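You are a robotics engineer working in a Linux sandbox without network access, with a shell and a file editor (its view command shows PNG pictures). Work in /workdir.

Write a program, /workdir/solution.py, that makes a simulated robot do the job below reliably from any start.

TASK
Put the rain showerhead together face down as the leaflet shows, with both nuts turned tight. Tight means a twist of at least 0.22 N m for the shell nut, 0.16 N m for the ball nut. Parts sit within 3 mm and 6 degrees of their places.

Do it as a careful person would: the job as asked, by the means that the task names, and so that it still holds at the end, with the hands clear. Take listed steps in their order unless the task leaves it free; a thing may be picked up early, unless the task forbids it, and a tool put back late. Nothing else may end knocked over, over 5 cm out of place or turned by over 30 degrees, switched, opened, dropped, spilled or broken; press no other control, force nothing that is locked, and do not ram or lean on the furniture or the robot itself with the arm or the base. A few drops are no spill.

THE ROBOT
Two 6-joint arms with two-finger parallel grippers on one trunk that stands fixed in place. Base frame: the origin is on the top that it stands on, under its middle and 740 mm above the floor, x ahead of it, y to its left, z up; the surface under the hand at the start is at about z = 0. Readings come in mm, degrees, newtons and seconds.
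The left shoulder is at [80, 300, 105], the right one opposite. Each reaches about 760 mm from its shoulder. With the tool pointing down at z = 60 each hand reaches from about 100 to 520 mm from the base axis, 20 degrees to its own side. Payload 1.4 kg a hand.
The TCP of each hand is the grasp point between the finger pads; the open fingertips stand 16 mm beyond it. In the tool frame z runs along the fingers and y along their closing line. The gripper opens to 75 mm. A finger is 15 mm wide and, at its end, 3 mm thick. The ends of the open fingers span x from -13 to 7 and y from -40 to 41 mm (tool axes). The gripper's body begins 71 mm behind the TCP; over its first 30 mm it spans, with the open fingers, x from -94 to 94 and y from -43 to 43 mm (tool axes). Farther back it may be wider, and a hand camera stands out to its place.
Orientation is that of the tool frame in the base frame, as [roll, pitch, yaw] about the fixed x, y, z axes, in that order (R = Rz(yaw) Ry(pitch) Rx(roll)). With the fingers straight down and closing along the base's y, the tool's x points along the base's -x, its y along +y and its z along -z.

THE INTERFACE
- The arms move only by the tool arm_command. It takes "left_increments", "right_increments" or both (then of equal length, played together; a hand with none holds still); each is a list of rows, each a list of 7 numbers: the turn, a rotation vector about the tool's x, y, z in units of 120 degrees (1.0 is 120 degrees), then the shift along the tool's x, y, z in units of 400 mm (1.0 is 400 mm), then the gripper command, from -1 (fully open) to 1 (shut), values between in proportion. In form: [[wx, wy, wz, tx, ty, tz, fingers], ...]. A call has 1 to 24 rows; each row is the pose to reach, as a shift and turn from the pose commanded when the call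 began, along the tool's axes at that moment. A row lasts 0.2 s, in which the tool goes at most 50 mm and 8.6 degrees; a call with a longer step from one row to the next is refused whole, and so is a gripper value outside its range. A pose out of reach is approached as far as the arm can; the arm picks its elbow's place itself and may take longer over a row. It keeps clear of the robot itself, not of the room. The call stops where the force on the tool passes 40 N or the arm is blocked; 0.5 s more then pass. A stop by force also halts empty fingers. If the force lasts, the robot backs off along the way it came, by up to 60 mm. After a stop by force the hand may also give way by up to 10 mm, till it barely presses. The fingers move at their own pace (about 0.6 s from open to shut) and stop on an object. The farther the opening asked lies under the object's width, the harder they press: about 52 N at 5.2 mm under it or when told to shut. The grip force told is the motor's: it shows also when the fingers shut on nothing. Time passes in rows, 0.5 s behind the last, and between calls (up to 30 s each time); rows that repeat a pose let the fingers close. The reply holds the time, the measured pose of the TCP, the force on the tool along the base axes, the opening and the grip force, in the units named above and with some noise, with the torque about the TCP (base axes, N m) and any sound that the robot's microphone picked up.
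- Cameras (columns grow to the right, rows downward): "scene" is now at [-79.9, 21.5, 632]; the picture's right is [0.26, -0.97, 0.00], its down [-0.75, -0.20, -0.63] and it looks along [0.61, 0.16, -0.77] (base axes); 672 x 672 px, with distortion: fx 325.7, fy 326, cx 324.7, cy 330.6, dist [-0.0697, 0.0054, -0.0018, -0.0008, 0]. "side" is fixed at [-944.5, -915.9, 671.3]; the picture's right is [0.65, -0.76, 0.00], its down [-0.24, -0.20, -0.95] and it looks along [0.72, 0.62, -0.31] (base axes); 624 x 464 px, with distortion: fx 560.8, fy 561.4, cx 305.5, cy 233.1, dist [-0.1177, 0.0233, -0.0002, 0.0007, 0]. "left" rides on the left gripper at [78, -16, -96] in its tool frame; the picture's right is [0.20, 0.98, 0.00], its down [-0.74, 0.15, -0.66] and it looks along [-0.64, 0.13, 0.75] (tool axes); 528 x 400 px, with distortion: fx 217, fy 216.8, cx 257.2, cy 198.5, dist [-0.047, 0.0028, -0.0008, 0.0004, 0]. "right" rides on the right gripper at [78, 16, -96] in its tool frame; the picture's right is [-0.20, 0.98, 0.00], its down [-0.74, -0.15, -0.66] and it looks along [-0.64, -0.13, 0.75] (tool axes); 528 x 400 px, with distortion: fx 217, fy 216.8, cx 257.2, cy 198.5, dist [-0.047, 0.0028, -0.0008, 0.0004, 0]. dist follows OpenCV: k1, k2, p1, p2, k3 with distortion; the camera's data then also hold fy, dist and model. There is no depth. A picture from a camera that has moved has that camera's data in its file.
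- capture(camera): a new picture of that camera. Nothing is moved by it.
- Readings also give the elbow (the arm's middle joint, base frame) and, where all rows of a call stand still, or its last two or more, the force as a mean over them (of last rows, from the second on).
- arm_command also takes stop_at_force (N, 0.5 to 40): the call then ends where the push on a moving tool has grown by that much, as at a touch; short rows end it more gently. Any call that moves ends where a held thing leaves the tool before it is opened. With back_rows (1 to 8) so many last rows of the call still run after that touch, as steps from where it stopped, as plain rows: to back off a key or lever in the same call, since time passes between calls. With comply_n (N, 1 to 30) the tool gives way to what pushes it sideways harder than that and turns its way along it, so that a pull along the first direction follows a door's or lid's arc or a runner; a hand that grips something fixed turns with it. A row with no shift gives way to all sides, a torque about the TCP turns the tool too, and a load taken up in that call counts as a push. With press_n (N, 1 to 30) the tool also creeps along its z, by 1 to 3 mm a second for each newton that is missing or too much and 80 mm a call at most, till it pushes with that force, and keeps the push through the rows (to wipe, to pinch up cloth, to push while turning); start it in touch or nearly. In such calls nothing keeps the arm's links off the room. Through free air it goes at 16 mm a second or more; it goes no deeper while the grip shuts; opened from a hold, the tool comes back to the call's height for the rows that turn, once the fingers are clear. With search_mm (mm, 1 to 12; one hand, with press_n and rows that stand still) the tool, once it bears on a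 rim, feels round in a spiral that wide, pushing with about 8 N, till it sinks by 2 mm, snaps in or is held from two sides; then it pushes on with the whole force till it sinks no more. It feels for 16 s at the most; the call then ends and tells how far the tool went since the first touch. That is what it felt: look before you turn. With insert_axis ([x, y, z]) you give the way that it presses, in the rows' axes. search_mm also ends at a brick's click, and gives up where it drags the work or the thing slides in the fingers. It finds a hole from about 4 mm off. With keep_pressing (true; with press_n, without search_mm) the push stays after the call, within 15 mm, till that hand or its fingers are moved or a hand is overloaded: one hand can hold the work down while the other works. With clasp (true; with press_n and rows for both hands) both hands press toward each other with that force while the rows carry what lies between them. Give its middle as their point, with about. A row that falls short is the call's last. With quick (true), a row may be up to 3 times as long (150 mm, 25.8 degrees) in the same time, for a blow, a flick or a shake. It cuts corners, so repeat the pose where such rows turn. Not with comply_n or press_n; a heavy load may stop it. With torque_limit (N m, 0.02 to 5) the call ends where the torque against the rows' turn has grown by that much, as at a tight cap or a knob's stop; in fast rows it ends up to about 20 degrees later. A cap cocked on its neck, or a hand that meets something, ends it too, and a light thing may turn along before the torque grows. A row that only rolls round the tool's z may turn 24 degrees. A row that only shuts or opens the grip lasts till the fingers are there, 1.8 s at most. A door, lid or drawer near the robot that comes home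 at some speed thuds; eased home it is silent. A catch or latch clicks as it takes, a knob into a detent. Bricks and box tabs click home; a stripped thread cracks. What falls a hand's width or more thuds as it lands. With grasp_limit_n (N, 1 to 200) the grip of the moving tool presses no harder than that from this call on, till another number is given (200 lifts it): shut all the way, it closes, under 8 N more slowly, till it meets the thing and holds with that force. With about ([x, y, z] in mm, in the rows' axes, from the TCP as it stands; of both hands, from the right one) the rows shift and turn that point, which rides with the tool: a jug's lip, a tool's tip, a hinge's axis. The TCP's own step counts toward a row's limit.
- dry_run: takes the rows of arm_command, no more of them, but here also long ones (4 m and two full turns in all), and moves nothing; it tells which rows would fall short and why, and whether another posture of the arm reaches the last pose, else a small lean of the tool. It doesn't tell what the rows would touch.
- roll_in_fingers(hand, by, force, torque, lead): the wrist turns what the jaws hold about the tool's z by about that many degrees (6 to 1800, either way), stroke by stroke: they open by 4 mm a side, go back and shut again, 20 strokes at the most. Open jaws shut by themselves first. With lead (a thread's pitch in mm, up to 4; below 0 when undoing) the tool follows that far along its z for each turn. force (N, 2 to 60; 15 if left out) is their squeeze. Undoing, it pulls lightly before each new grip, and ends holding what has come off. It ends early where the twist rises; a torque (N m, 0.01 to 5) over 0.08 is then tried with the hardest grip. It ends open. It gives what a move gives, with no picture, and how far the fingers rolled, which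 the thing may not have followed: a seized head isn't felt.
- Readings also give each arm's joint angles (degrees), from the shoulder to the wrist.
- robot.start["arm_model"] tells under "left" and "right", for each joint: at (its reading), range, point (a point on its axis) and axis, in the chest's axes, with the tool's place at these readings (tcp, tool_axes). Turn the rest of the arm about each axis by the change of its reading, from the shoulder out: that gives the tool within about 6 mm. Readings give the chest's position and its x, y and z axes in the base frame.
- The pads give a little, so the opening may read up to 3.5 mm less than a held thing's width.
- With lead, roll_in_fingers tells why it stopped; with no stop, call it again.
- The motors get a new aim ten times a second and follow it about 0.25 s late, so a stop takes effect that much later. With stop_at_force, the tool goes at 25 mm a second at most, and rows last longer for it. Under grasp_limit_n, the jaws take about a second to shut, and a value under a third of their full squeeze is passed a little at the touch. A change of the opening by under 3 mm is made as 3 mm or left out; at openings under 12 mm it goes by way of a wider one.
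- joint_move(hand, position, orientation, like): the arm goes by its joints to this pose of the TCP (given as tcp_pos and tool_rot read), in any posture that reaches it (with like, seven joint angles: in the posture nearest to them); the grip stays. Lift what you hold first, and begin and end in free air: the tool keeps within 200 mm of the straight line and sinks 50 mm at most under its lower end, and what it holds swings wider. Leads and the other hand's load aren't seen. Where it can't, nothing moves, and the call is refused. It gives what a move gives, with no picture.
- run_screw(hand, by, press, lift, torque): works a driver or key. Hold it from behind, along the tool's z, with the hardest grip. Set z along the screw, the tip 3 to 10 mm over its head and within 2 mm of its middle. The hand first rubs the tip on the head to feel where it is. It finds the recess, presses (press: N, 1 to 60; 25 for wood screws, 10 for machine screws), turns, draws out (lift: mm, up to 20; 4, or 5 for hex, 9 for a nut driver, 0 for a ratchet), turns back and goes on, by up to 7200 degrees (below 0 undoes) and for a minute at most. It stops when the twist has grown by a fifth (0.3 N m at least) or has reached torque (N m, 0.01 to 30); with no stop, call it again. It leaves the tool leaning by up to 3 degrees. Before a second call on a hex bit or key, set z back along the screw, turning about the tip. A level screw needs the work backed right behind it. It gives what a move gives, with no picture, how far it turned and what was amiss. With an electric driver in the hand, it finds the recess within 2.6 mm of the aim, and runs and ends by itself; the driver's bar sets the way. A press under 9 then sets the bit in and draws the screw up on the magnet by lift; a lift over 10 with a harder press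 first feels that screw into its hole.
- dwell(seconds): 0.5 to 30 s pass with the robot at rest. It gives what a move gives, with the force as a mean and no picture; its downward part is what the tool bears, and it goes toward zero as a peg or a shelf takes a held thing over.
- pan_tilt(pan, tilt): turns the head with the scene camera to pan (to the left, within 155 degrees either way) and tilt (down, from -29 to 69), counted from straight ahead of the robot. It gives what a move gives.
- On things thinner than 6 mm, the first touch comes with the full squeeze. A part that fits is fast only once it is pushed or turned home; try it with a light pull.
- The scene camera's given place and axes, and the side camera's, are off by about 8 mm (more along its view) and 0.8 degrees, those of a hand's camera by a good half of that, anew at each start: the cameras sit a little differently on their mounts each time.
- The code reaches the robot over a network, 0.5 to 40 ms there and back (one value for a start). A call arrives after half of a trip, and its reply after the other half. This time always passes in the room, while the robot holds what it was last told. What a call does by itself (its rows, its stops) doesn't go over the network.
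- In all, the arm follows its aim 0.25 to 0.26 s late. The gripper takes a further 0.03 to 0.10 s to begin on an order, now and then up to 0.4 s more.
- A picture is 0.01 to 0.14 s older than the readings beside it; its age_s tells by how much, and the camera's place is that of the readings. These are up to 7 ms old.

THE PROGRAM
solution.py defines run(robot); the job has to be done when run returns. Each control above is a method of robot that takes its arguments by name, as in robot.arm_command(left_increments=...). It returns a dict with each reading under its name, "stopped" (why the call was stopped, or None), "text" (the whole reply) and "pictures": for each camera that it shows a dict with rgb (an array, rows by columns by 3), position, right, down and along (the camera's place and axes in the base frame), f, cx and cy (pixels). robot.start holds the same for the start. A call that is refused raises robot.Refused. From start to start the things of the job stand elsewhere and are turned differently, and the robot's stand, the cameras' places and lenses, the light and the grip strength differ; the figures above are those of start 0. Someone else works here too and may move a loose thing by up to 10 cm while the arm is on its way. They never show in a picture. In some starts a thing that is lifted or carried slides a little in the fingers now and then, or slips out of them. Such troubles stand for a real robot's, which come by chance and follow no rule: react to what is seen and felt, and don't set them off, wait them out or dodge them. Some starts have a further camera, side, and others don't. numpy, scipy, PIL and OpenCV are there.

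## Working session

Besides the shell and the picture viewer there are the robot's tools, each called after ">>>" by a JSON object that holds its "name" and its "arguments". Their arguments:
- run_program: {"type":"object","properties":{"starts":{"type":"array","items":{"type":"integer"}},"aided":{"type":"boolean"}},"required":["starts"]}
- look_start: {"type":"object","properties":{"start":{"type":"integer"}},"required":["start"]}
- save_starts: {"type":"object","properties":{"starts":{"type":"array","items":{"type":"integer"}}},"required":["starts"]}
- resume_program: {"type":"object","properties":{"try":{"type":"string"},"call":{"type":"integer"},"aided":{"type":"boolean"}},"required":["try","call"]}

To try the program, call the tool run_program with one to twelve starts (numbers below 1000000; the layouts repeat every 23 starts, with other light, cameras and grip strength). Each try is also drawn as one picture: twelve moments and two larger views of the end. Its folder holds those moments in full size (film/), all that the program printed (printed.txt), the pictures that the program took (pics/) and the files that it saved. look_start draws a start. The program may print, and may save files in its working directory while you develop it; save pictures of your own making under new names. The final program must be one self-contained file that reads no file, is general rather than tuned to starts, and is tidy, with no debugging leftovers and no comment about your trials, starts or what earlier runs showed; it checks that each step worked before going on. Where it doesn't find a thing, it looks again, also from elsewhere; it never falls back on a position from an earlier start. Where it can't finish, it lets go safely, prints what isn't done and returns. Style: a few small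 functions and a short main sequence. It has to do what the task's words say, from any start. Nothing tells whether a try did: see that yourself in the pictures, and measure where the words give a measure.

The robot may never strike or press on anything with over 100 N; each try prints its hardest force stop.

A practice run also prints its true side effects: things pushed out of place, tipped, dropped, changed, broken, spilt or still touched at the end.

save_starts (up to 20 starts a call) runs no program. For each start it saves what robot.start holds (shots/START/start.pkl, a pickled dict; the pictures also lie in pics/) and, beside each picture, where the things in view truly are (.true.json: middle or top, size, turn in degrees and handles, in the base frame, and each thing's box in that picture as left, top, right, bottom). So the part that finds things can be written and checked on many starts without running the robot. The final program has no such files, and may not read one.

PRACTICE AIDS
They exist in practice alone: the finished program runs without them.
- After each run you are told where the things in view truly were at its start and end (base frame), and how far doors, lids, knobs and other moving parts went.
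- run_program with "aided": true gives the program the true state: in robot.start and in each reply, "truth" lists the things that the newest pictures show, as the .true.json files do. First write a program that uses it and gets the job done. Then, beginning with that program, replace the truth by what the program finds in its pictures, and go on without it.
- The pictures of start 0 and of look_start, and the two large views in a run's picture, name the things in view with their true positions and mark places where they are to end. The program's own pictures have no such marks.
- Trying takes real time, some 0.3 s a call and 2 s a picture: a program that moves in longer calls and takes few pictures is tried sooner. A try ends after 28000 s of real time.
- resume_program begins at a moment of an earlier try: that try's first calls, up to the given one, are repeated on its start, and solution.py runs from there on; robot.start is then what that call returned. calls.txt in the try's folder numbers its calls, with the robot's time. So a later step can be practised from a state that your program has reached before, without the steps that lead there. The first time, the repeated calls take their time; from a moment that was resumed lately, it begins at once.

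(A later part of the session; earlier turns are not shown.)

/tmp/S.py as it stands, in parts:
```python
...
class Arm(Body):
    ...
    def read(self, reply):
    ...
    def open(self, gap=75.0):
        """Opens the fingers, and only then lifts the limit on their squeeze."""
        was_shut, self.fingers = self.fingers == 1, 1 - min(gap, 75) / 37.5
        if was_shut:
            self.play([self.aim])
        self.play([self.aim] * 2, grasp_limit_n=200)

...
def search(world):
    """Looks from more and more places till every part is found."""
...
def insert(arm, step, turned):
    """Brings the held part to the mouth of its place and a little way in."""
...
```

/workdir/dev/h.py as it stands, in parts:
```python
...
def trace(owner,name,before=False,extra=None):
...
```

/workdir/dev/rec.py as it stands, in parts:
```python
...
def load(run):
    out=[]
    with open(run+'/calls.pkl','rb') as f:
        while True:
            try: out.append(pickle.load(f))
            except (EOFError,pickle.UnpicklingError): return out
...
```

```bash
cd /workdir/dev && ./T 057_105 10 22 200 | head -60; cat see.py | head -50; ls ../runs/057_start105 | head -20
```

```text
 12 12 travel R [249.3 -316.6 140. ] [2] [0.4 -0.8 0.9]
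 14 12 FOUND face plate: est [412.7 260.1 38. ] tilt 0.0 true [418 245 38] y-14 t0
 14 12 FOUND jet ring: est [478.2 -58.6 4.2] tilt 0.0 true [492 -71 4] y59 t0
 14 12 FOUND nozzle pad: est [200.6 -137. 9.7] tilt 0.0 true [211 -151 10] y-127 t0
 14 12 FOUND nozzle pad: est [507.1 -149.8 9.8] tilt 0.0 true [522 -162 10] y8 t0
 14 12 FOUND nozzle pad: est [382.4 -45.3 9.7] tilt 0.0 true [393 -59 10] y-95 t0
 14 12 FOUND nozzle pad: est [261.3 140.5 9.7] tilt 0.0 true [269 127 10] y145 t0
 14 12 FOUND nozzle pad: est [320.5 -116.8 9.7] tilt 0.0 true [332 -129 10] y88 t0
 14 12 FOUND nozzle pad: est [554.3 173.1 9.7] tilt 0.0 true [562 162 10] y153 t0
 14 12 FOUND stem seal: est [193.5 248. 3.8] tilt 0.0 true [201 232 4] y120 t0
 14 12 FOUND back shell: est [189.3 504.9 17.1] tilt 0.0 true [553 727 17] y141 t0
 14 12 FOUND shell nut: est [220.8 364.7 5.2] tilt 0.0 true [227 347 5] y40 t0
 14 12 FOUND flow limiter: est [361.1 -221.1 5.6] tilt 0.0 true [373 -234 6] y-136 t0
 14 12 FOUND ball seat: est [111.6 165.8 4.6] tilt 0.0 true [120 149 5] y-25 t0
 14 12 FOUND ball joint: est [-34.9 47.4 19.3] tilt 0.0 true [408 361 20] y119 t0
 14 12 FOUND inlet strainer: est [541.7 318.1 7.6] tilt 0.0 true [548 304 8] y-42 t0
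 16 12 look S baseat:0.86/9 stseal:0.89/0 shnut:0.92/1 fllimi:0.92/1 instra:0.61/1 nopad:0.91/0 nopad:0.81/0 nopad:0.77/0 nopad:0.88/0 nopad:0.94/0 nopad:0.81/3
 18 12 look S baseat:0.82/3 stseal:0.95/1 shnut:0.91/0 fllimi:0.88/0 instra:0.76/0 nopad:0.82/0 nopad:0.74/0 nopad:0.81/0 nopad:0.79/0 nopad:0.80/0 nopad:0.74/0
 20 22 travel L [282.2 240.5 150. ] [2] [-1.6 -0.4 -0.4]
 21 22 look L stseal:0.87/1 shnut:0.90/14 nopad:0.81/3 nopad:0.81/6 nopad:0.96/1 nopad:0.93/1 faplat:0.83/3
 21 22 FOUND ball nut: est [553.3 565.6 15.9] tilt 0.0
 22 25 travel L [236.2 152.2 150. ] [1] [-1.1 -0.4 0.1]

"usage: see.py RUN n[:name] ... -> m1.png ; overlays of the fits in the pictures of these calls"
import sys; sys.path.insert(0,'/workdir/dev')
from h import *
from rec import load,pics
from plot import grid
S=module()
def crop(pic,fits,focus,size=400,pad=1.3,flip=True,dots=True):
    if focus:
        px=np.vstack([pic.marks(f[2],f[3])[0] for f in focus]); c=(px.min(0)+px.max(0))/2; z=size/(np.ptp(px,axis=0).max()*pad+10)
    else: c=pic.size/2; z=size/pic.size.max()
    s=-z if flip else z
    M=np.array([[s,0,size/2-s*c[0]],[0,s,size/2-s*c[1]]])
    im=cv2.warpAffine((255*np.clip(pic.rgb[...,::-1]/255,0,1)**.7).astype(np.uint8),M,(size,size),flags=cv2.INTER_CUBIC)
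    for f in fits if dots else []:
        for u in pic.marks(f[2],f[3])[0]@M[:,:2].T+M[:,2]: cv2.circle(im,tuple(np.int32(u*16)),14,(0,255,0) if f[1] else (0,0,255),-1,cv2.LINE_AA,4)
    return im
if __name__=='__main__':
    run=sys.argv[1]; run=run if '/' in run else sorted(glob.glob(f'/workdir/runs/*{run}' if '_' in run else f'/workdir/runs/*_start{run}'))[-1]
    opt=dict(a.split('=') for a in sys.argv[2:] if '=' in a); A=[(a+':').split(':')[:2] for a in sys.argv[2:] if '=' not in a]; N={int(a) for a,_ in A}
    P={p['n']:p for p in pics(run,lambda n,t,c:n in N)}; F={}
    for e in load(run):
        if e['name']=='seen': F.setdefault(e['n'],[]).extend(e['data'])
    ims=[]
    for n,name in A:
        p=P[int(n)]; fits=F.get(int(n),[]); pic=S.Picture(p['pic'])
        im=crop(pic,fits,[f for f in fits if name!='all' and name in f[0]],int(opt.get('size',400)),float(opt.get('pad',1.3)),p['cam']!='scene',int(opt.get('dots',1)))
        cv2.putText(im,f"{n} {p['cam']}",(3,15),0,.5,(0,255,255)); ims.append(im)
    cv2.imwrite('/workdir/m1.png',grid(ims,min(len(ims),int(opt.get('n',4)))))
S.py
calls.pkl
calls.txt
ck_0.pkl
ck_145.pkl
ck_189.pkl
ck_235.pkl
ck_271.pkl
ck_306.pkl
ck_345.pkl
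ck_385.pkl
ck_425.pkl
ck_481.pkl
ck_551.pkl
ck_688.pkl
ck_724.pkl
ck_762.pkl
dump_49.pkl
film
film.png
```

```bash
cd /workdir && cat src/e_arm.py
```

```text
from d_world import *

# -------------------------------------------------------------------- arms

FRICTION = np.array([0.4, 0.38, 0.55, 0.75, 0.6, 0.6])    # how far a joint trails its aim
BINDING = np.array([0, 0.08, 0.08, 0.5, 0.5, 0.5])        # and how much farther for each N m
STIFFNESS = np.repeat([1.4, 0.175], 3)                    # N m for each degree short of its aim
OFFSET = np.array([0, 0.7, 1.0, 3.5, 2.0, 4.0])           # how far its zero may be out
SAG = np.array([0, 0.04, 0.04, 0.35, 0.7, 0.3])           # how far it gives for each N m
BACKLASH = np.array([0.11, 0.04, 0, 0.05, 0.09, 0.09])
WANDER = np.array([0.08, 0.06, 0.06, 0.1, 0.1, 0.1])      # what these leave unexplained
WRIST_DRAG = 0.26                                         # N m that a pressing hand may lose in rolling
FIXTURES = [(0, 0, 50, 700)] + [(x, y, 72, 150) for x, y, _ in BASES.values()]    # x, y, radius, height


def camera_pose(data):
    U, _, V = np.linalg.svd(np.array([data["right"], data["down"], data["along"]], float).T)
    return pose(data["position"], U @ V)


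def eased(*stops, pace=1.0):
    """A path through sets of joint angles that slows down gently at each."""
    path = []
    for start, end in zip(stops, stops[1:]):
        distance, angle = norm(difference(forward(start), forward(end)).reshape(2, 3))
        count = int(max(distance / 40, np.abs(end - start).max() / 9, angle / 10) / pace) + 2 * (end is not start)
        path += [start + (end - start) * (1 - np.cos(np.pi * (k + 1) / count)) / 2 for k in range(count)]
    return path or [stops[-1]]


def above(T, height):
    """A pose, as counted from the arm's foot, raised by that height; near the shoulder it also moves outward."""
    return pose(height * (UP + heading(bearing(T[:3, 3])) * (norm(T[:2, 3]) < 185) / 4)) @ T


class Arm(Body):
    """An arm; as a body it is the tool frame, where it truly is."""

    def __init__(self, world, robot, hand):
        self.robot, self.hand, self.base = robot, hand, BASES[hand]
        self.inward = -np.sign(self.base[1])
        foot = Body(world, pose(self.base, turn([0.15, -0.9, 0])), np.zeros(6))
        super().__init__(world, np.eye(4), np.zeros(24), foot)
        self.doubt(1)
        self.errors = np.array([np.zeros(6), SAG, -BACKLASH, np.zeros(6)])
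        self.lead, self.least_kick = np.array([-FRICTION, FRICTION]), np.array([[1.3, 1.1]] * 2)
        self.q = self.aim = self.angles(robot.start)
        self.side, self.fingers, self.load = np.zeros(6), -1.0, None
        self.read(robot.start)
        mount = inverse(pose(self.base) @ forward(self.q)) @ camera_pose(robot.start["pictures"][hand])
        self.camera = Body(world, mount, [3.5, 3.5, 7, 0.35, 0.35, 0.35], self)

    def doubt(self, share):
        """Allows for that share of the errors that such an arm may have."""
        self.parent.loosen(share * np.array([12, 8, 5, 0.3, 0.4, 0.7]))
        self.loosen(share * np.r_[OFFSET, SAG / 2 + 0.02, [0.04] * 6, WANDER])

    def angles(self, reply):
        R = Rotation.from_euler("xyz", reply[self.hand + "_tool_rot"], degrees=True).as_matrix()
        return joints_for(pose(reply[self.hand + "_tcp_pos"] - self.base, R))

    def read(self, reply):
        q = self.angles(reply)
        kept = 0.95 * np.exp(-np.abs(q - self.q) / 15)
        scale = np.ones(len(self.world.spread))
        scale[self.slot][-6:] = kept
        self.world.spread *= np.outer(scale, scale)
        self.errors[3] *= kept
        self.loosen(np.r_[np.zeros(18), WANDER * np.sqrt(1 - kept ** 2)])
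        self.side, self.q = self.causes(q)[2], q
        self.gap, self.squeeze = reply[self.hand + "_finger_gap"], reply[self.hand + "_gripper_force"]
        self.adjust(np.zeros(24))

    def causes(self, q):
        return np.array([np.ones(6), gravity_torques(q), np.clip(self.side + (q - self.q) / 0.2, -1, 1), np.ones(6)])

    def true_angles(self, q):
        return q + np.sum(self.errors * self.causes(q), axis=0)

    def adjust(self, change):
        self.errors += change.reshape(4, 6)
        self.T = forward(self.true_angles(self.q))
        return np.eye(24)

    def freedom(self):
        q = self.true_angles(self.q)
        J = np.array([difference(self.T, forward(q + step)) for step in np.eye(6) * 0.01]).T * 100
        return np.hstack([J * cause for cause in self.causes(self.q)])

    def pose_at(self, q):
        return self.parent.T @ forward(self.true_angles(q))

    def joints_to(self, T):
        wanted = joints_for(inverse(self.parent.T) @ T)
        q = wanted - (self.true_angles(self.q) - self.q)
        return q + wanted - self.true_angles(q)

    def look(self, *parts):
        """Takes a picture and learns from the parts; gives those that were found."""
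        self.picture = Picture(self.robot.capture(camera=self.hand)["pictures"][self.hand])
        return self.world.observe(self.picture, self.camera, parts)

    def regain_bearings(self, parts, proof):
        """For parts that weren't found where expected: gives whether one shows near by, so that it is the arm that is out."""
        world, spread = self.world, self.world.spread.copy()
        self.doubt(0.5)
        for part in parts:
            found = world.match(self.picture, self.camera, part)
            if found and found.good and found.agreement > proof and len(found.marks) > 90:
                world.learn(part, self.camera, found.T, found.information, found.tug)
                return True
        world.spread = spread
        return False

    def links(self):
        joints = np.vstack([np.zeros(3), chain(self.q)[0][:4]]) + self.base
        joints = np.vstack([joints, apply(self.pose(), [(-44, 0, -105), (70, 0, -120)])])
        centres = np.linspace(joints[:-1], joints[1:], 8).reshape(-1, 3)
        return Balls(np.c_[centres, np.tile([55, 48, 48, 42, 42, 25], 8)])

    def room(self, q, gap=None, ignore=()):
        """The least distance from the hand at q, and what it holds, to anything else."""
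        balls = gripper_balls(self.gap if gap is None else gap, self.inward)
        if self.load:
            rim = apply(self.load.T, circle(self.load.shape.radius * 0.9, 0)[::2, :3])
            balls = np.vstack([balls, np.c_[rim, np.zeros(len(rim))], np.r_[self.load.T[:3, 3], 0]])
        centres, radii = apply(self.pose_at(q), balls[:, :3]), balls[:, 3]
        posts = FIXTURES[:1]
        for part in self.world.parts:
            if part.known and part not in ignore and not part.hangs_from(self):
                x, y, z = part.position()
                posts += [(x, y, radius, z + height) for radius, height in part.shape.tiers]
        for other in self.world.arms:
            if other is not self and other not in ignore:
                theirs = gripper_balls(other.gap, other.inward)
                posts += [(x, y, radius + 60, 500) for (x, y, _), radius in zip(apply(other.pose(), theirs[:, :3]), theirs[:, 3])]
        posts = np.array(posts)
        beside, over = norm(centres[:, None, :2] - posts[:, :2]) - posts[:, 2], centres[:, 2:] - posts[:, 3]
        shoulder, elbow = chain(q)[0][:2]
        limbs = apply(self.parent.T, [UP * 30, UP * 70, *np.linspace(shoulder, elbow, 8)])
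        to_limbs = (norm(centres[:, None] - limbs).min(1) - 45 - radii)[radii > 0]
        to_table = centres[:, 2] + 25 * (balls[:, 2] > -40)
        to_backdrop = self.world.before_backdrop(centres) + centres[:, 2] / 4
        return min(to_limbs.min(), np.min([np.maximum(beside, over).min(1), to_table, to_backdrop] - radii))

    def clears_body(self, path):
        """Whether the robot lets the hand take a path, also somewhat nearer to its own foot or to the mast."""
        poses = [forward(path[round(k)]) for k in np.linspace(0, len(path) - 1, 25)[1:]]
        for post in (np.zeros(3), -self.base):
            ways = np.array([(post - T[:3, 3]) * [1, 1, 0] for T in poses])
            if norm(ways).min() < 220:
                nearer = [joints_for(pose(min(2 * k, 9) * unit(ways[k])) @ T) for k, T in enumerate(poses)]
                if "robot's body" in self.robot.dry_run(**self.rows(nearer))["text"]:
                    return False
        return True

    def rows(self, aims):
        steps = np.array([difference(forward(self.aim), forward(q)) for q in aims])
        return {self.hand + "_increments": np.c_[steps[:, 3:] / 120, steps[:, :3] / 400, [self.fingers] * len(aims)].tolist()}

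    def call(self, control, **arguments):
        try:
            reply = getattr(self.robot, control)(**arguments)
        except self.robot.Refused as refusal:
            self.aim = self.q
            raise Trouble(f"the {self.hand} arm refused: {refusal}") from refusal
        for arm in self.world.arms:
            arm.read(reply)
        return reply

    def set_aim(self, aim):
        """Aims at joint angles outright, whatever the arm was aiming at before."""
        T = pose(self.base) @ forward(aim)
        angles = Rotation.from_matrix(T[:3, :3]).as_euler("xyz", degrees=True)
        self.call("joint_move", hand=self.hand, position=T[:3, 3].tolist(), orientation=angles.tolist())
        self.aim = aim

    def play(self, aims, **options):
        aims = np.clip(aims, JOINT_LOW, JOINT_HIGH)
        for chunk in np.array_split(aims, (len(aims) + 23) // 24):
            reply = self.call("arm_command", **self.rows(chunk), **options)
            self.aim = chunk[-1]
            if reply["stopped"] or "out of reach" in reply["text"]:
                self.set_aim(self.q)
                raise Trouble(f"the {self.hand} arm stopped: {reply['stopped'] or 'out of reach'}")

    def led(self, q, sides):
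        """The aim that takes the joints to q when they come from these sides."""
        return q + self.lead.mean(0) + sides * (np.ptp(self.lead, axis=0) / 2 + BINDING * np.abs(gravity_torques(q)))

    def follow(self, path, free=True):
        """Goes through joint angles, leading each joint by its friction; in free air that is learnt anew."""
        path = np.vstack([self.q, path])
        steps = np.diff(path, axis=0)
        sides = np.sign(steps) * (np.ptp(path, axis=0) > 0.25)
        aims = [self.led(path[0], 0.6 * sides[0]), *map(self.led, path[1:], sides)]
        self.play(aims + aims[-1:], quick=True)
        if free:
            if np.any(np.abs(self.q - path[-1]) > np.repeat([1.3, 2.5], 3)):
                self.set_aim(self.aim)
            if np.any(norm(difference(forward(self.q), forward(path[-1])).reshape(2, 3)) > [32, 7]):
                self.set_aim(self.q)
                raise Trouble(f"something is in the way of the {self.hand} arm")
            trail = self.aim - self.q - np.outer([-1, 1], BINDING * np.abs(gravity_torques(self.q)))
            moved = self.q - path[-min(len(path), 5)]
            self.lead += 0.3 * (trail - self.lead) * [moved < -0.3, moved > 0.3]
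            self.lead = np.clip([np.minimum(self.lead[0], trail[0] + 0.2), np.maximum(self.lead[1], trail[1] - 0.2)], -2, 2)

    def straight(self, T, pace=12.0, free=True):
        start = self.pose()
        change = difference(start, T)
        count = int(max(norm(change[:3]) / pace, norm(change[3:]) / 6)) + 2
        self.follow([self.joints_to(nudged(start, change * (k + 1) / count)) for k in range(count)], free)

    def lifted(self, q, height):
        """Joint angles with the TCP at least that high: straight above, or else by leaning back."""
        T = forward(q)
        rise = height - T[2, 3]
        if rise < 5:
            return q
        higher = joints_for(above(T, rise))
        if spare_travel(higher) > 3 and higher[2] > 25:
            return higher
        return self.lifted(q - [0, 4, 0, 1, 0, 0], height)

    def drawn_in(self, q, reach):
        """Joint angles with the hand drawn in to about that reach, to swing round."""
        T = forward(q)
        ways = np.arange(norm(T[:2, 3]) - reach, 45, -20)
        nearer = [joints_for(pose(-heading(bearing(T[:3, 3])) * way) @ T) for way in ways]
        return next((each for each in nearer if each[2] < 145), q)

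    def routes(self, goal, height):
        """The stops on the way to the goal, to swing round at that height: drawn in, or in the posture of either end."""
        hanging = self.position()[2] - self.load.position()[2] if self.load else TIP[2]
        start, end = (self.lifted(q, height + hanging) for q in (self.q, goal))
        swings = [[self.drawn_in(q, reach) for q in (start, end)] for reach in (345, 290)]
        swings += [[np.r_[start[0], end[1:]]], [np.r_[end[0], start[1:]]]]
        direct = [[]] * bool(height == 0 or abs(end[0] - start[0]) < 12)
        return [[self.q, start, *stops, end, goal] for stops in direct + swings * (height > 0)]

    def travel(self, T):
        """Goes to T over or round whatever is in the way."""
        goal, best, most = self.joints_to(T), None, -ANY
        needed = min(18, self.room(self.q) - 2, self.room(goal) - 2)
        heights = (0, 52, 75, 100, 125, 150, 175)[int(norm((T - self.pose())[:2, 3]) > 50):]
        for stops in (stops for height in heights for stops in self.routes(goal, height)):
            path = eased(*stops, pace=0.5)
            room = min(needed, *map(self.room, path))
            if room > most and not self.clears_body(path):
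                room -= 100
            if room > most:
                best, most = stops, room
            if room == needed:
                break
        self.follow(eased(*best, pace=0.6 if self.load else 1))

    def wrist_correction(self, T, point):
        """The turns of shoulder, wrist pitch and wrist yaw that take a point of the tool to where T has it."""
        here = apply(self.pose(), point)
        q = self.true_angles(self.q)
        J = np.array([apply(self.parent.T @ forward(q + 0.1 * np.eye(6)[j]), point) - here for j in (1, 3, 4)]).T * 10
        turns = np.linalg.solve(J, apply(T, point) - here)
        return turns, turns * norm(J.T)

    def poise(self, T, point, height, tolerance):
        """Waits that high over T, so that the shoulder alone brings the point down on its place."""
        for attempt in range(14):
            turns, misses = self.wrist_correction(T, point)
            goal = self.pose_at(self.joints_to(T) - [0, height * turns[0] / misses[0], 0, 0, 0, 0])
            askew = np.abs(difference(self.pose(), goal)[3:]).max()
            if misses[0] < 2 or attempt < 4 and (askew > 1.5 or abs(misses[0] - height) > 3 or norm(misses[1:]) > 5):
                self.straight(goal)
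            elif np.abs(misses[1:]).max() > tolerance:
                self.nudge(np.clip(turns[1:], -0.8, 0.8) * (np.abs(misses[1:]) > 0.7 * tolerance))
            else:
                break

    def nudge(self, turns):
        """Pitches and yaws the wrist a little. A joint can't creep, so it gets a short kick."""
        start, still, sides = self.pose(), self.led(self.q, 0), np.sign(turns)
        which = (sides > 0).astype(int), [0, 1]
        kick = np.r_[0, 0, 0, sides * self.least_kick[which] + 2.3 * turns, 0]
        self.play([still, still + kick, still], quick=True)
        short = (turns + self.wrist_correction(start, TIP)[0][1:]) * sides
        self.least_kick[which] = np.clip(self.least_kick[which] + np.clip(1.5 * short, -0.3, 0.3), 0.5, 2.5)

    def height_over(self, T, point):
        return (apply(self.pose(), point) - apply(T, point))[2]

    def dip(self, T, point, beyond=0.0):
        """Lowers the shoulder till the point is as low as T has it, or beyond; gives the height left."""
        turns, misses = self.wrist_correction(raised(T, -beyond), point)
        self.follow([self.q + [0, turns[0] * share, 0, 0, 0, 0] for share in (0.4, 0.75, 1)], free=not beyond)
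        return self.height_over(T, point)

    def rise(self, height):
        """Goes up, as far as it can, till the TCP is that high."""
        for lift in np.arange(height - self.position()[2], 3, -5):
            T = pose(self.base) @ above(pose(-self.base) @ self.pose(), lift)
            if spare_travel(self.joints_to(T)) > 0:
                return self.straight(T)

    def pressing(self, q, point, force):
        """How far the aim has to lie beyond q for a point of the tool to press down with that force."""
        heights = [apply(self.pose_at(q + step), point)[2] for step in np.eye(7, 6)]
        return -force * np.degrees(np.subtract(heights[:6], heights[6])) / 1000 / STIFFNESS

    def bear_down(self, path, force):
        """Goes through joint angles while the fingertips press down with that force."""
        aims = [self.led(q, sides) + self.pressing(q, TIP, force) for q, sides in zip(path[1:], np.sign(np.diff(path, axis=0)))]
        self.play(aims + aims[-1:], quick=True)

    def relax(self):
        self.play(np.linspace(self.aim, self.led(self.q, 0), 4)[1:], quick=True)

    def press(self, T, point, force):
        """Presses down toward T and eases off; gives the height left."""
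        q = self.joints_to(T)
        self.play(np.linspace(self.aim, self.led(q, 0) + self.pressing(q, point, force), 6)[[1, 2, 3, 4, 5, 5]], quick=True)
        left = self.height_over(T, point)
        self.relax()
        return left

    def open(self, gap=75.0):
        """Opens the fingers, and only then lifts the limit on their squeeze."""
        was_shut, self.fingers = self.fingers == 1, 1 - min(gap, 75) / 37.5
        if was_shut:
            self.play([self.aim])
        self.play([self.aim] * 2, grasp_limit_n=200)

    def unload(self):
        part, self.load = self.load, None
        part.left_at = part.position()
        return part

    def shut(self, force):
        self.fingers = 1.0
        self.play([self.aim] * 3, grasp_limit_n=force)


def rest(arm):
    facing = -5 * arm.inward
    T = pointing(arm.base + heading(facing) * 190 + UP * 140, facing, 10)
    if norm(T[:3, 3] - arm.position()) > 20:
        arm.travel(T)
```

```bash
cd /workdir/dev && python see.py 057_start105 14:all size=900 && cat h.py rec.py | head -80
```

```text
"dev harness: tracing, truth comparison, checkpoints"
import os; os.environ['OMP_NUM_THREADS']=os.environ['OPENBLAS_NUM_THREADS']='1'
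import sys,pickle,time,glob,traceback,types,numpy as np,cv2
sys.path[:0]=['/workdir/dev']
from rec import Rec
cv2.setNumThreads(1)
np.set_printoptions(precision=1,suppress=True,linewidth=200)
def source():
    import re
    return '\n'.join(re.sub(r'^from [a-z]_\w+ import \*\n','',open(f).read(),flags=re.M) for f in sorted(glob.glob('/workdir/src/?_*.py')))
def module(text=None):
    S=types.ModuleType('S'); sys.modules['S']=S; text=text or source(); f=os.path.abspath('S.py') if 'runs' in os.getcwd() else '/tmp/S.py'
    open(f,'w').write(text); exec(compile(text,f,'exec'),S.__dict__); return S
G=types.SimpleNamespace(depth=0,r=None,f=None,clock=0,truth={})
def say(*a):
    print(f'{G.r.n:4d}{G.clock:5.0f} '+' '*G.depth+' '.join(map(short,a)),file=G.f,flush=True)
def short(a):
    if isinstance(a,np.ndarray): return str(a[:3,3] if a.shape==(4,4) else a if a.size<10 else '..')
    if isinstance(a,float): return f'{a:.2f}'
    if hasattr(a,'mouth'): return a.name.replace(' ','_')
    if isinstance(a,(tuple,list)): return '('+','.join(map(short,a[:5]))+')'
    if hasattr(a,'hand'): return a.hand[0].upper()
    if hasattr(a,'name') and isinstance(a.name,str): return a.name.replace(' ','_')
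    return str(a) if isinstance(a,(str,int,bool,type(None),np.bool_,np.integer)) else '.'
def trace(owner,name,before=False,extra=None):
    fn=getattr(owner,name,None)
    if fn is None: return
    def w(*a,**k):
        if before: say('>'+name,*a,*k.values())
        G.depth+=1; n=G.r.n
        try: r=fn(*a,**k)
        except Exception as e:
            G.depth-=1
            if not getattr(e,'told',0): say('!'+name,repr(e)); e.told=1
            raise
        G.depth-=1
        if not before or r is not None or extra: say(name,*([] if before else [*a,*k.values()]),'=',r,f'[{G.r.n-n}]',*(extra(*a,**k) if extra else []))
        return r
    setattr(owner,name,w)
def true(part):
    T=[t for t in G.r.truth or [] if t['name']==part.name]
    if not T: return None
    c=part.pose()[:3]@np.r_[part.shape.middle,1]; return min(T,key=lambda t:np.linalg.norm(c-t['centre']))
def cmp(part):
    t=true(part); c=part.pose()[:3]@np.r_[part.shape.middle,1]; tilt=np.degrees(np.arccos(min(1,part.pose()[2,2])))
    return f"{part.name}: est {c} tilt {tilt:.1f}"+(f" true {np.array(t['centre']).astype(int)} y{t['yaw']:.0f} t{t['tilt']}" if t else '')
def rel(part):
    t,p=true(part),true(part.world.plate)
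    if not(t and p): return 'no truth'
    return f"TRUE r {np.linalg.norm(np.subtract(t['centre'],p['centre'])[:2]):.1f} z {t['foot_top_z']} y{t['yaw']:.0f} t{t['tilt']} plate {p['centre'][:2]} y{p['yaw']:.0f}"
def hook(S,robot):
    r=G.r=Rec(robot); G.f=open('trace.txt','w'); G.S=S
    call=S.Arm.call
    def c(s,control,**k):
        G.reply=rep=call(s,control,**k); G.clock=rep['clock']
        for l in rep['text'].split('\n'):
            if not l.startswith(('left_','right_','clock','chest','head','left joints','right joints','stops so far')): say('TEXT',l)
        return rep
    S.Arm.call=c
    follow=S.Arm.follow
    def fo(s,path,free=True,**k):
        q0,a0=s.q,s.aim; res=follow(s,path,free,**k)
        r.note('move',dict(hand=s.hand,q0=q0,a0=a0,path=np.array(path),aim=s.aim,q=s.q,free=free,load=s.load and s.load.name)); return res
    S.Arm.follow=fo
    match=S.World.match; G.ms=[]
    def m(s,pic,cam,part,*a,**k):
        f=match(s,pic,cam,part,*a,**k)
        if f: G.ms.append((part,f))
        return f
    S.World.match=m
    observe=S.World.observe
    def o(s,pic,cam,parts,*a,**k):
        G.ms=[]; seen=observe(s,pic,cam,parts,*a,**k)
        if parts: say('look',cam.parent if hasattr(cam.parent,'hand') else 'S',*[f"{'' if p in seen else '#'}{p.name.split()[0][:2]}{p.name.split()[1][:4]}:{f.agreement:.2f}/{f.surprise:.0f}"+(f'/c{f.colour:.1f}' if f.colour<.8 else '') for p,f in G.ms])
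        r.note('seen',[(p.name,p in seen,f.T,f.marks.astype(np.float32),f.agreement) for p,f in G.ms]); return seen
    S.World.observe=o
    trace(S.Arm,'poise',extra=lambda s,T,p,*a,**k:[s.wrist_correction(T,p)[1]])
    trace(S.Arm,'dip',extra=lambda s,T,p,*a,**k:[s.wrist_correction(T,p)[1],np.array(G.reply[s.hand+'_wrist_force']),cmp(s.load) if s.load else ''])
    trace(S.Arm,'press',extra=lambda s,T,p,*a,**k:[s.wrist_correction(T,p)[1],cmp(s.load) if s.load else ''])
    trace(S.Arm,'shut',extra=lambda s,f:[s.gap,G.reply[s.hand+'_gripper_force']])
```

View /workdir/m1.png

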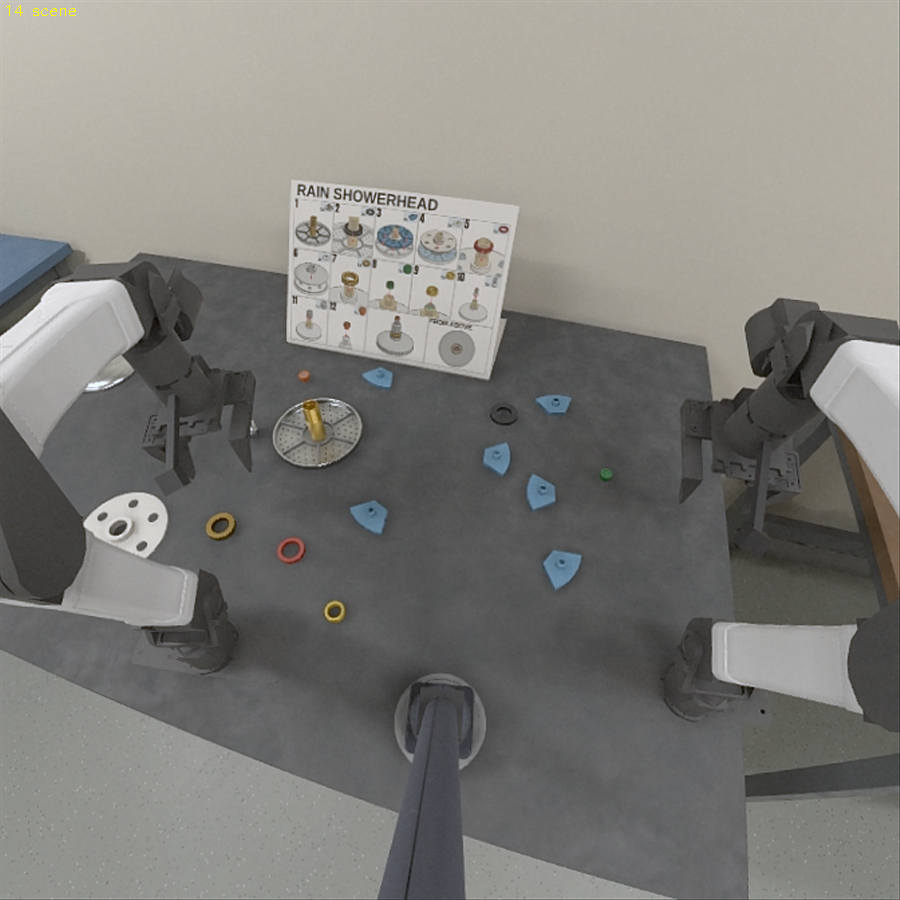

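```bash
cd /workdir/dev && ./T 057_100 436 500 220 | head -90
```

```text
 438 471 travel L [249.3 316.6 140. ] [4] [-0.3 0.3 1. ]
 439 475 travel R [492.8 -35.2 47.8] [1] [-0.6 -1.2 -4.6]
 441 476 look R stseal:0.92/3
 443 477 look R stseal:0.86/0
 444 479 dip R [492.2 -36. 20.5] [1.2 15.4 16. ] = 1.99 [1] [2. -0. 0.5] [-1.8 -1.5 1. ] 
 445 480 dip R [492.2 -36. 20.5] [1.2 15.4 16. ] = 2.31 [1] [2.4 -0.9 0.6] [-4.7 -3.2 -2.4] 
 446 482 dip R [492.2 -36. 20.5] [1.2 15.4 16. ] = 1.79 [1] [1.8 -0.7 0.7] [-4.3 -3.9 -0.1] 
 447 484 shut R 10 [1] 4.00 13.30
 447 484 take_hold = R [13]
 448 486 TEXT stopped in row 4 (right hand): the held thing left the tool; the commanded pose is now the measured one
 449 486 !fit Trouble('the right arm stopped: stopped in row 4 (right hand): the held thing left the tool; the commanded pose is now the measured one')
 449 486 >recover . stem_seal
 455 495 travel R [249.3 -316.6 140. ] [2] [-0.5 -0.8 1.5]
 457 495 look S spdisc:0.92/0
 459 495 look S baseat:0.64/0 instra:0.63/0 fllimi:0.76/1 shnut:0.85/0
 459 495 FOUND stem seal: est [481.8 -23.2 3.8] tilt 0.0 true [478 -28 4] y134 t0
 459 495 >search .
 459 495 >fit stem_seal stem_seal
 460 495 choose_grasp stem_seal (15,25,0,35,-10) . = (43.85,33.28,15,R) [1]
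 460 495 >take_hold stem_seal (43.85,33.28,15,R)
 462 502 travel R [487.9 -37.3 47.3] [2] [-0.5 0.4 5.3]
 464 504 look R stseal:0.89/0
 467 507 look R stseal:0.87/1
 468 508 dip R [487.1 -37.8 20.9] [1.2 15.4 16. ] = 4.56 [1] [4.6 -0.1 0.6] [0.4 -0.6 1.6] 
 469 510 dip R [487.1 -37.8 20.9] [1.2 15.4 16. ] = 4.09 [1] [4.2 -0.2 0.4] [-4.6 -2.9 0.7] 
 470 512 dip R [487.1 -37.8 20.9] [1.2 15.4 16. ] = 3.48 [1] [3.5 -0.4 0.5] [1. 0.8 2. ] 
 471 513 dip R [487.1 -37.8 20.9] [1.2 15.4 16. ] = 1.92 [1] [2.1 -1.5 0.4] [-2.3 -1.2 2.3] 
 472 515 shut R 10 [1] 4.00 14.50
 472 515 take_hold = R [12]
 473 517 TEXT stopped in row 4 (right hand): the held thing left the tool; the commanded pose is now the measured one
 474 517 !fit Trouble('the right arm stopped: stopped in row 4 (right hand): the held thing left the tool; the commanded pose is now the measured one')
 474 517 >recover . stem_seal
 480 526 travel R [249.3 -316.6 140. ] [2] [0.7 -1. 2.3]
 482 526 look S spdisc:0.92/0
 484 526 look S baseat:0.70/0 instra:0.64/0 fllimi:0.80/0 shnut:0.84/0
 484 526 FOUND stem seal: est [475.9 -25.2 3.8] tilt 0.0 true [472 -30 4] y157 t0
 484 526 >search .
 484 526 >fit stem_seal stem_seal
 485 526 choose_grasp stem_seal (15,25,0,35,-10) . = (43.60,33.45,15,R) [1]
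 485 526 >take_hold stem_seal (43.60,33.45,15,R)
 487 533 travel R [482.1 -39.3 47.2] [2] [-0.8 0.5 6. ]
 489 534 look R fllimi:0.92/0 shnut:0.94/0
 489 534 look R stseal:0.90/0
 491 536 look R stseal:0.90/0
 493 539 dip R [482.1 -40.7 20.9] [1.2 15.4 16. ] = 2.79 [1] [2.8 -0.6 0.7] [-3.9 -2.1 0. ] 
 494 540 dip R [482.1 -40.7 20.9] [1.2 15.4 16. ] = 0.92 [1] [1. -1.5 0.8] [-5.8 -4. -1.7] 
 495 542 shut R 10 [1] 4.30 14.10
 495 542 take_hold = R [10]
 497 544 load 0.95/18/89 0.95/7/89 [-4.8 -2.3 -1. -0.7 -0.2 -1.5]
 500 551 travel R [243.6 -7.1 114.6] [3] [-1.1 -1. 4.7]
```

```bash
cd /workdir/dev && cat > /tmp/mv.py <<'E'
import sys; sys.path.insert(0,'/workdir/dev')
from h import *
from rec import load
np.set_printoptions(precision=2)
run=glob.glob('/workdir/runs/'+sys.argv[1])[0]; a,b=int(sys.argv[2]),int(sys.argv[3])
for e in load(run):
    if e['name']=='move' and a<=e['n']<=b:
        d=e['data']; print(e['n'],d['hand'][0],'want',d['path'][-1]-d['q0'],'got',d['q']-d['q0'],'aim-q',d['aim']-d['q'])
E
python /tmp/mv.py 057_start100 439 497 | grep ' r ' | head -50; python see.py 057_start100 443:stem 467:stem 491:stem 497:stem pad=2.2
```

```text
439 r want [ 29.39  81.16 -79.06  11.19  25.88  38.7 ] got [ 29.35  81.56 -78.76  11.11  26.08  38.85] aim-q [ 0.09 -1.75  0.52 -0.78  0.48  0.43]
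442 r want [-0.02 -1.49  5.89 -5.95 -0.18 -0.16] got [ 0.02 -0.96  5.27 -5.42 -0.04  0.01] aim-q [ 0.   -2.08  1.43 -1.39 -0.21 -0.23]
444 r want [0.   0.65 0.   0.   0.   0.  ] got [ 0.06  0.09  0.65 -0.45 -0.03 -0.04] aim-q [-0.01  1.01 -0.38  0.28 -0.05 -0.02]
445 r want [0.   0.24 0.   0.   0.   0.  ] got [ 0.01 -0.15  0.15  0.11 -0.    0.01] aim-q [ 0.04 -0.15 -0.12 -0.06 -0.07 -0.07]
446 r want [0.   0.28 0.   0.   0.   0.  ] got [-0.06  0.13 -0.04  0.01 -0.12 -0.06] aim-q [ 0.11  0.96  0.07  0.04  0.05 -0.  ]
453 r want [-0.05  1.   -7.7   6.84 -0.01 -0.04] got [-0.    0.49 -7.6   7.01  0.   -0.  ] aim-q [ 0.    1.32 -0.79  0.65 -0.09 -0.1 ]
455 r want [-38.53 -69.36  70.97   3.76   0.79  -0.66] got [-38.46 -69.9   70.98   3.76   0.89  -1.66] aim-q [-0.34 -0.59  0.73  0.7   0.57  0.31]
462 r want [ 38.66  68.43 -62.26 -11.4   -0.93   1.63] got [ 38.62  67.71 -62.14 -11.32  -1.17   1.89] aim-q [ 0.07 -0.99  0.63 -0.82 -0.59  0.31]
465 r want [ 0.09 -0.07  5.95 -5.97  0.26 -0.39] got [-0.03  0.32  6.08 -5.98  0.18 -0.31] aim-q [ 0.16 -1.    0.62 -0.76  0.72 -0.48]
466 r want [ 0.12 -0.36 -0.13  0.01  0.11 -0.26] got [ 0.1  -0.15 -0.3   0.16  0.01 -0.  ] aim-q [ 0.06 -1.97  0.37 -0.14  0.   -0.67]
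468 r want [0.  0.5 0.  0.  0.  0. ] got [-0.08 -0.27  0.28 -0.22 -0.18  0.02] aim-q [0.12 0.8  0.02 0.22 0.09 0.03]
469 r want [0.   0.55 0.   0.   0.   0.  ] got [-0.05 -0.05  0.2  -0.15  0.02  0.04] aim-q [ 0.09  1.21  0.1   0.16 -0.11  0.01]
470 r want [0.  0.5 0.  0.  0.  0. ] got [ 0.02  0.12 -0.02  0.09 -0.    0.02] aim-q [ 0.02  1.39  0.32 -0.09 -0.09  0.03]
471 r want [0.   0.43 0.   0.   0.   0.  ] got [-0.05  0.02  0.31 -0.03 -0.03 -0.04] aim-q [ 0.08  1.6  -0.01  0.04 -0.06  0.09]
478 r want [-0.05  0.67 -6.98  6.44 -0.01 -0.05] got [-0.09  0.69 -6.34  6.45 -0.16 -0.08] aim-q [ 0.08  1.38 -1.    0.76  0.06  0.08]
480 r want [-38.53 -67.69  66.53   5.56   1.1   -0.65] got [-38.55 -67.88  66.13   5.69   1.21  -1.37] aim-q [-0.27 -0.87  0.87  0.57  0.54  0.24]
487 r want [ 38.92  66.15 -58.51 -12.98  -0.91   1.33] got [ 38.94  65.37 -58.48 -12.75  -1.06   1.52] aim-q [ 0.02 -0.93  0.66 -1.   -0.67  0.38]
490 r want [-0.02  0.21  5.63 -5.91  0.19 -0.17] got [-0.08  0.48  5.42 -5.7   0.1   0.03] aim-q [ 0.1  -0.78  0.89 -1.   -0.02 -0.04]
493 r want [0.   0.56 0.   0.   0.   0.  ] got [-0.04  0.06  0.33 -0.19 -0.02 -0.04] aim-q [ 0.08  0.76 -0.14  0.13 -0.08  0.19]
494 r want [0.   0.35 0.   0.   0.   0.  ] got [ 0.1  -0.04  0.45 -0.21  0.09  0.  ] aim-q [-0.06  0.95 -0.39  0.15 -0.2   0.15]
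496 r want [ 0.   -0.26 -4.92  5.18  0.    0.  ] got [-0.   -0.83 -3.78  4.51  0.   -0.  ] aim-q [ 0.04 -1.13 -1.77  1.41 -0.11  0.16]
```

View /workdir/m1.png

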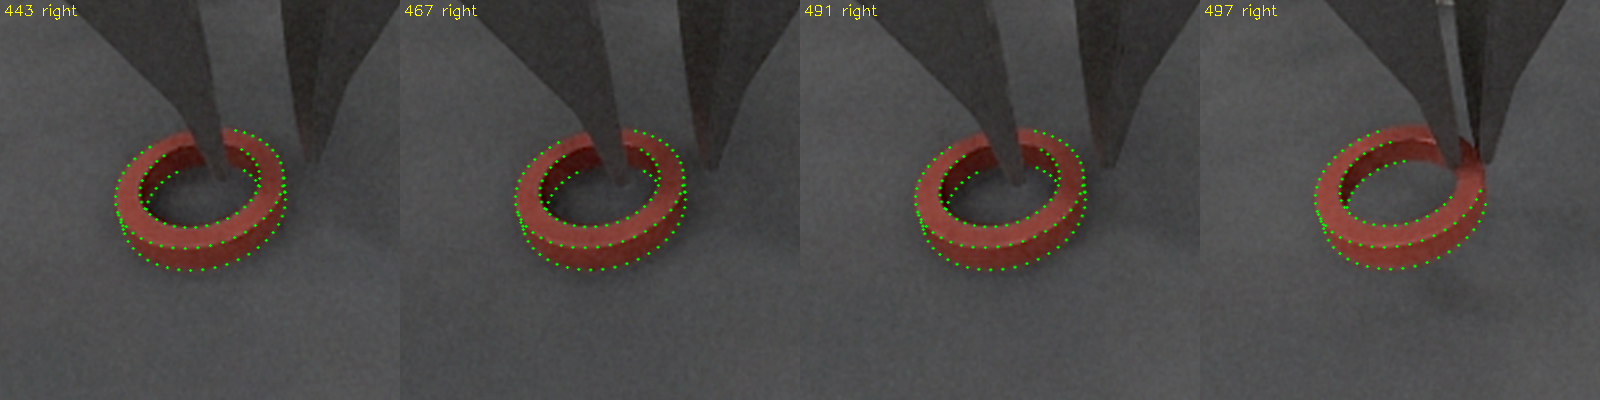

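```bash
cd /workdir/dev && cat > closes.py <<'E'
import glob,re,sys,collections,numpy as np
R=collections.defaultdict(list)
for f in sorted(glob.glob('/workdir/runs/0*/trace.txt')):
    if f.split('/')[3][:3]<sys.argv[1]: continue
    L=open(f).read().split('\n'); name=None
    for i,l in enumerate(L):
        m=re.search(r'>take_hold (\w+)',l)
        if m: name=m[1]; dips=[]
        m=re.search(r' dip .* = (-?[\d.]+) \[',l)
        if m and name: dips.append(float(m[1]))
        if ' shut ' in l and name and dips:
            rest=[]
            for k in L[i+1:]:
                if '>take_hold' in k or '>fit' in k: break
                rest.append(k)
            t=[re.search(r"Trouble\('(.*)'",k) for k in rest if '!' in k and 'Trouble' in k]
            R[name].append((dips[-1],len(dips),f.split('/')[3],l.split()[0],t[0][1][-70:] if t and t[0] else '')); name=None
for n,v in R.items():
    a=np.array([x[0] for x in v]); print(n,len(v),np.percentile(a,[0,10,50,90,100]).round(1),'dips',np.bincount([x[1] for x in v]),'>1.2:',(a>1.2).sum())
    for x in v:
        if x[4] and len(sys.argv)>2: print('    ',x)
E
python closes.py 052 v | cut -c1-150 | head -70
```

```text
jet_ring 135 [-1.9 -0.9  0.5  1.3  2.4] dips [  0 114  14   3   4] >1.2: 19
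     (1.25, 1, '052_start71', '101', 'the jet ring has turned in the fingers')
     (-1.16, 1, '052_start71', '159', 'the jet ring does not sit right')
     (-0.35, 1, '054_start80', '128', 'e held thing left the tool; the commanded pose is now the measured one')
     (0.76, 1, '054_start87', '129', 'the left arm stopped: out of reach')
     (1.78, 2, '055_start71', '487', 'e held thing left the tool; the commanded pose is now the measured one')
     (-0.43, 1, '055_start74', '414', 'the fingers did not close on the jet ring')
     (0.8, 1, '055_start74', '443', 'the fingers did not close on the jet ring')
     (2.45, 4, '055_start74', '474', 'e held thing left the tool; the commanded pose is now the measured one')
     (1.06, 1, '056_start89', '137', 'the left arm stopped: out of reach')
     (-0.27, 3, '056_start93', '130', 'the left arm stopped: out of reach')
nozzle_pad 396 [-2.6 -0.8  0.4  1.4  2.4] dips [  0 345  40   9   2] >1.2: 58
     (0.84, 1, '052_start70', '346', 'the nozzle pad has turned in the fingers')
     (1.29, 1, '054_start1001', '329', 'the nozzle pad has turned in the fingers')
     (0.87, 1, '054_start84', '285', 'the nozzle pad does not sit right')
     (0.42, 1, '054_start84', '350', 'the nozzle pad does not sit right')
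face_plate 66 [-2.1 -1.2  0.1  1.2  1.5] dips [ 0 59  6  1] >1.2: 6
     (0.64, 1, '053_start78', '117', 'e held thing left the tool; the commanded pose is now the measured one')
     (-0.74, 1, '054_start82', '84', 'e held thing left the tool; the commanded pose is now the measured one')
     (-0.53, 2, '057_start109', '81', 'e held thing left the tool; the commanded pose is now the measured one')
spreader_disc 66 [-0.9 -0.4  0.3  1.2  1.7] dips [ 0 63  3] >1.2: 7
     (0.98, 1, '052_start66', '494', 'e held thing left the tool; the commanded pose is now the measured one')
     (0.26, 1, '053_start74', '426', 'e held thing left the tool; the commanded pose is now the measured one')
     (1.04, 1, '056_start97', '432', 'e held thing left the tool; the commanded pose is now the measured one')
stem_seal 62 [-1.7 -0.5  0.7  1.7  2.3] dips [ 0 41 12  8  1] >1.2: 16
     (1.46, 2, '053_start77', '478', 'the fingers did not close on the stem seal')
     (1.79, 3, '057_start100', '447', 'e held thing left the tool; the commanded pose is now the measured one')
     (1.92, 4, '057_start100', '472', 'e held thing left the tool; the commanded pose is now the measured one')
back_shell 68 [-2.  -1.2  0.2  1.6  2.4] dips [ 0 42 14  4  6  2] >1.2: 12
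     (1.06, 4, '054_start1002', '534', 'e held thing left the tool; the commanded pose is now the measured one')
     (-1.68, 2, '054_start84', '655', 's are from after the stop); the commanded pose is now the measured one')
     (-0.6, 1, '057_start94', '617', 'e held thing left the tool; the commanded pose is now the measured one')
shell_nut 55 [-1.9 -0.9  0.3  1.5  2.6] dips [ 0 35 10  5  4  0  1] >1.2: 12
     (1.15, 1, '054_start1002', '667', 'e held thing left the tool; the commanded pose is now the measured one')
flow_limiter 70 [-2.4 -0.9  0.5  1.2  2.7] dips [ 0 58  4  5  2  1] >1.2: 7
     (2.7, 5, '052_start26', '816', 'e held thing left the tool; the commanded pose is now the measured one')
     (0.2, 1, '054_start88', '773', 'e held thing left the tool; the commanded pose is now the measured one')
ball_seat 56 [-2.1 -0.8  0.3  1.5  2.2] dips [ 0 43  5  5  2  1] >1.2: 14
     (-0.04, 1, '054_start88', '916', 'the ball seat does not sit right')
ball_joint 62 [-1.9 -1.   0.4  1.4  2.3] dips [ 0 45 11  4  1  1] >1.2: 10
     (1.2, 2, '053_start1003', '131', 'the ball joint is not where it was')
     (0.04, 1, '053_start77', '821', 'the ball joint does not sit right')
     (-0.28, 1, '054_start86', '757', 'the ball joint does not sit right')
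     (0.19, 1, '057_start100', '806', 'the ball joint does not sit right')
     (0.46, 1, '057_start109', '817', 'the ball joint does not sit right')
ball_nut 72 [-1.8 -1.2  0.3  1.3  3.2] dips [ 0 54  8  5  3  0  2] >1.2: 10
     (1.79, 2, '053_start1000', '1092', 'the left arm refused: it found no way there; nothing moved')
     (0.47, 1, '056_start94', '869', 'the ball nut is not at its place')
inlet_strainer 66 [-2.4 -1.   0.1  1.5  2.3] dips [ 0 45 11  3  7] >1.2: 13
```

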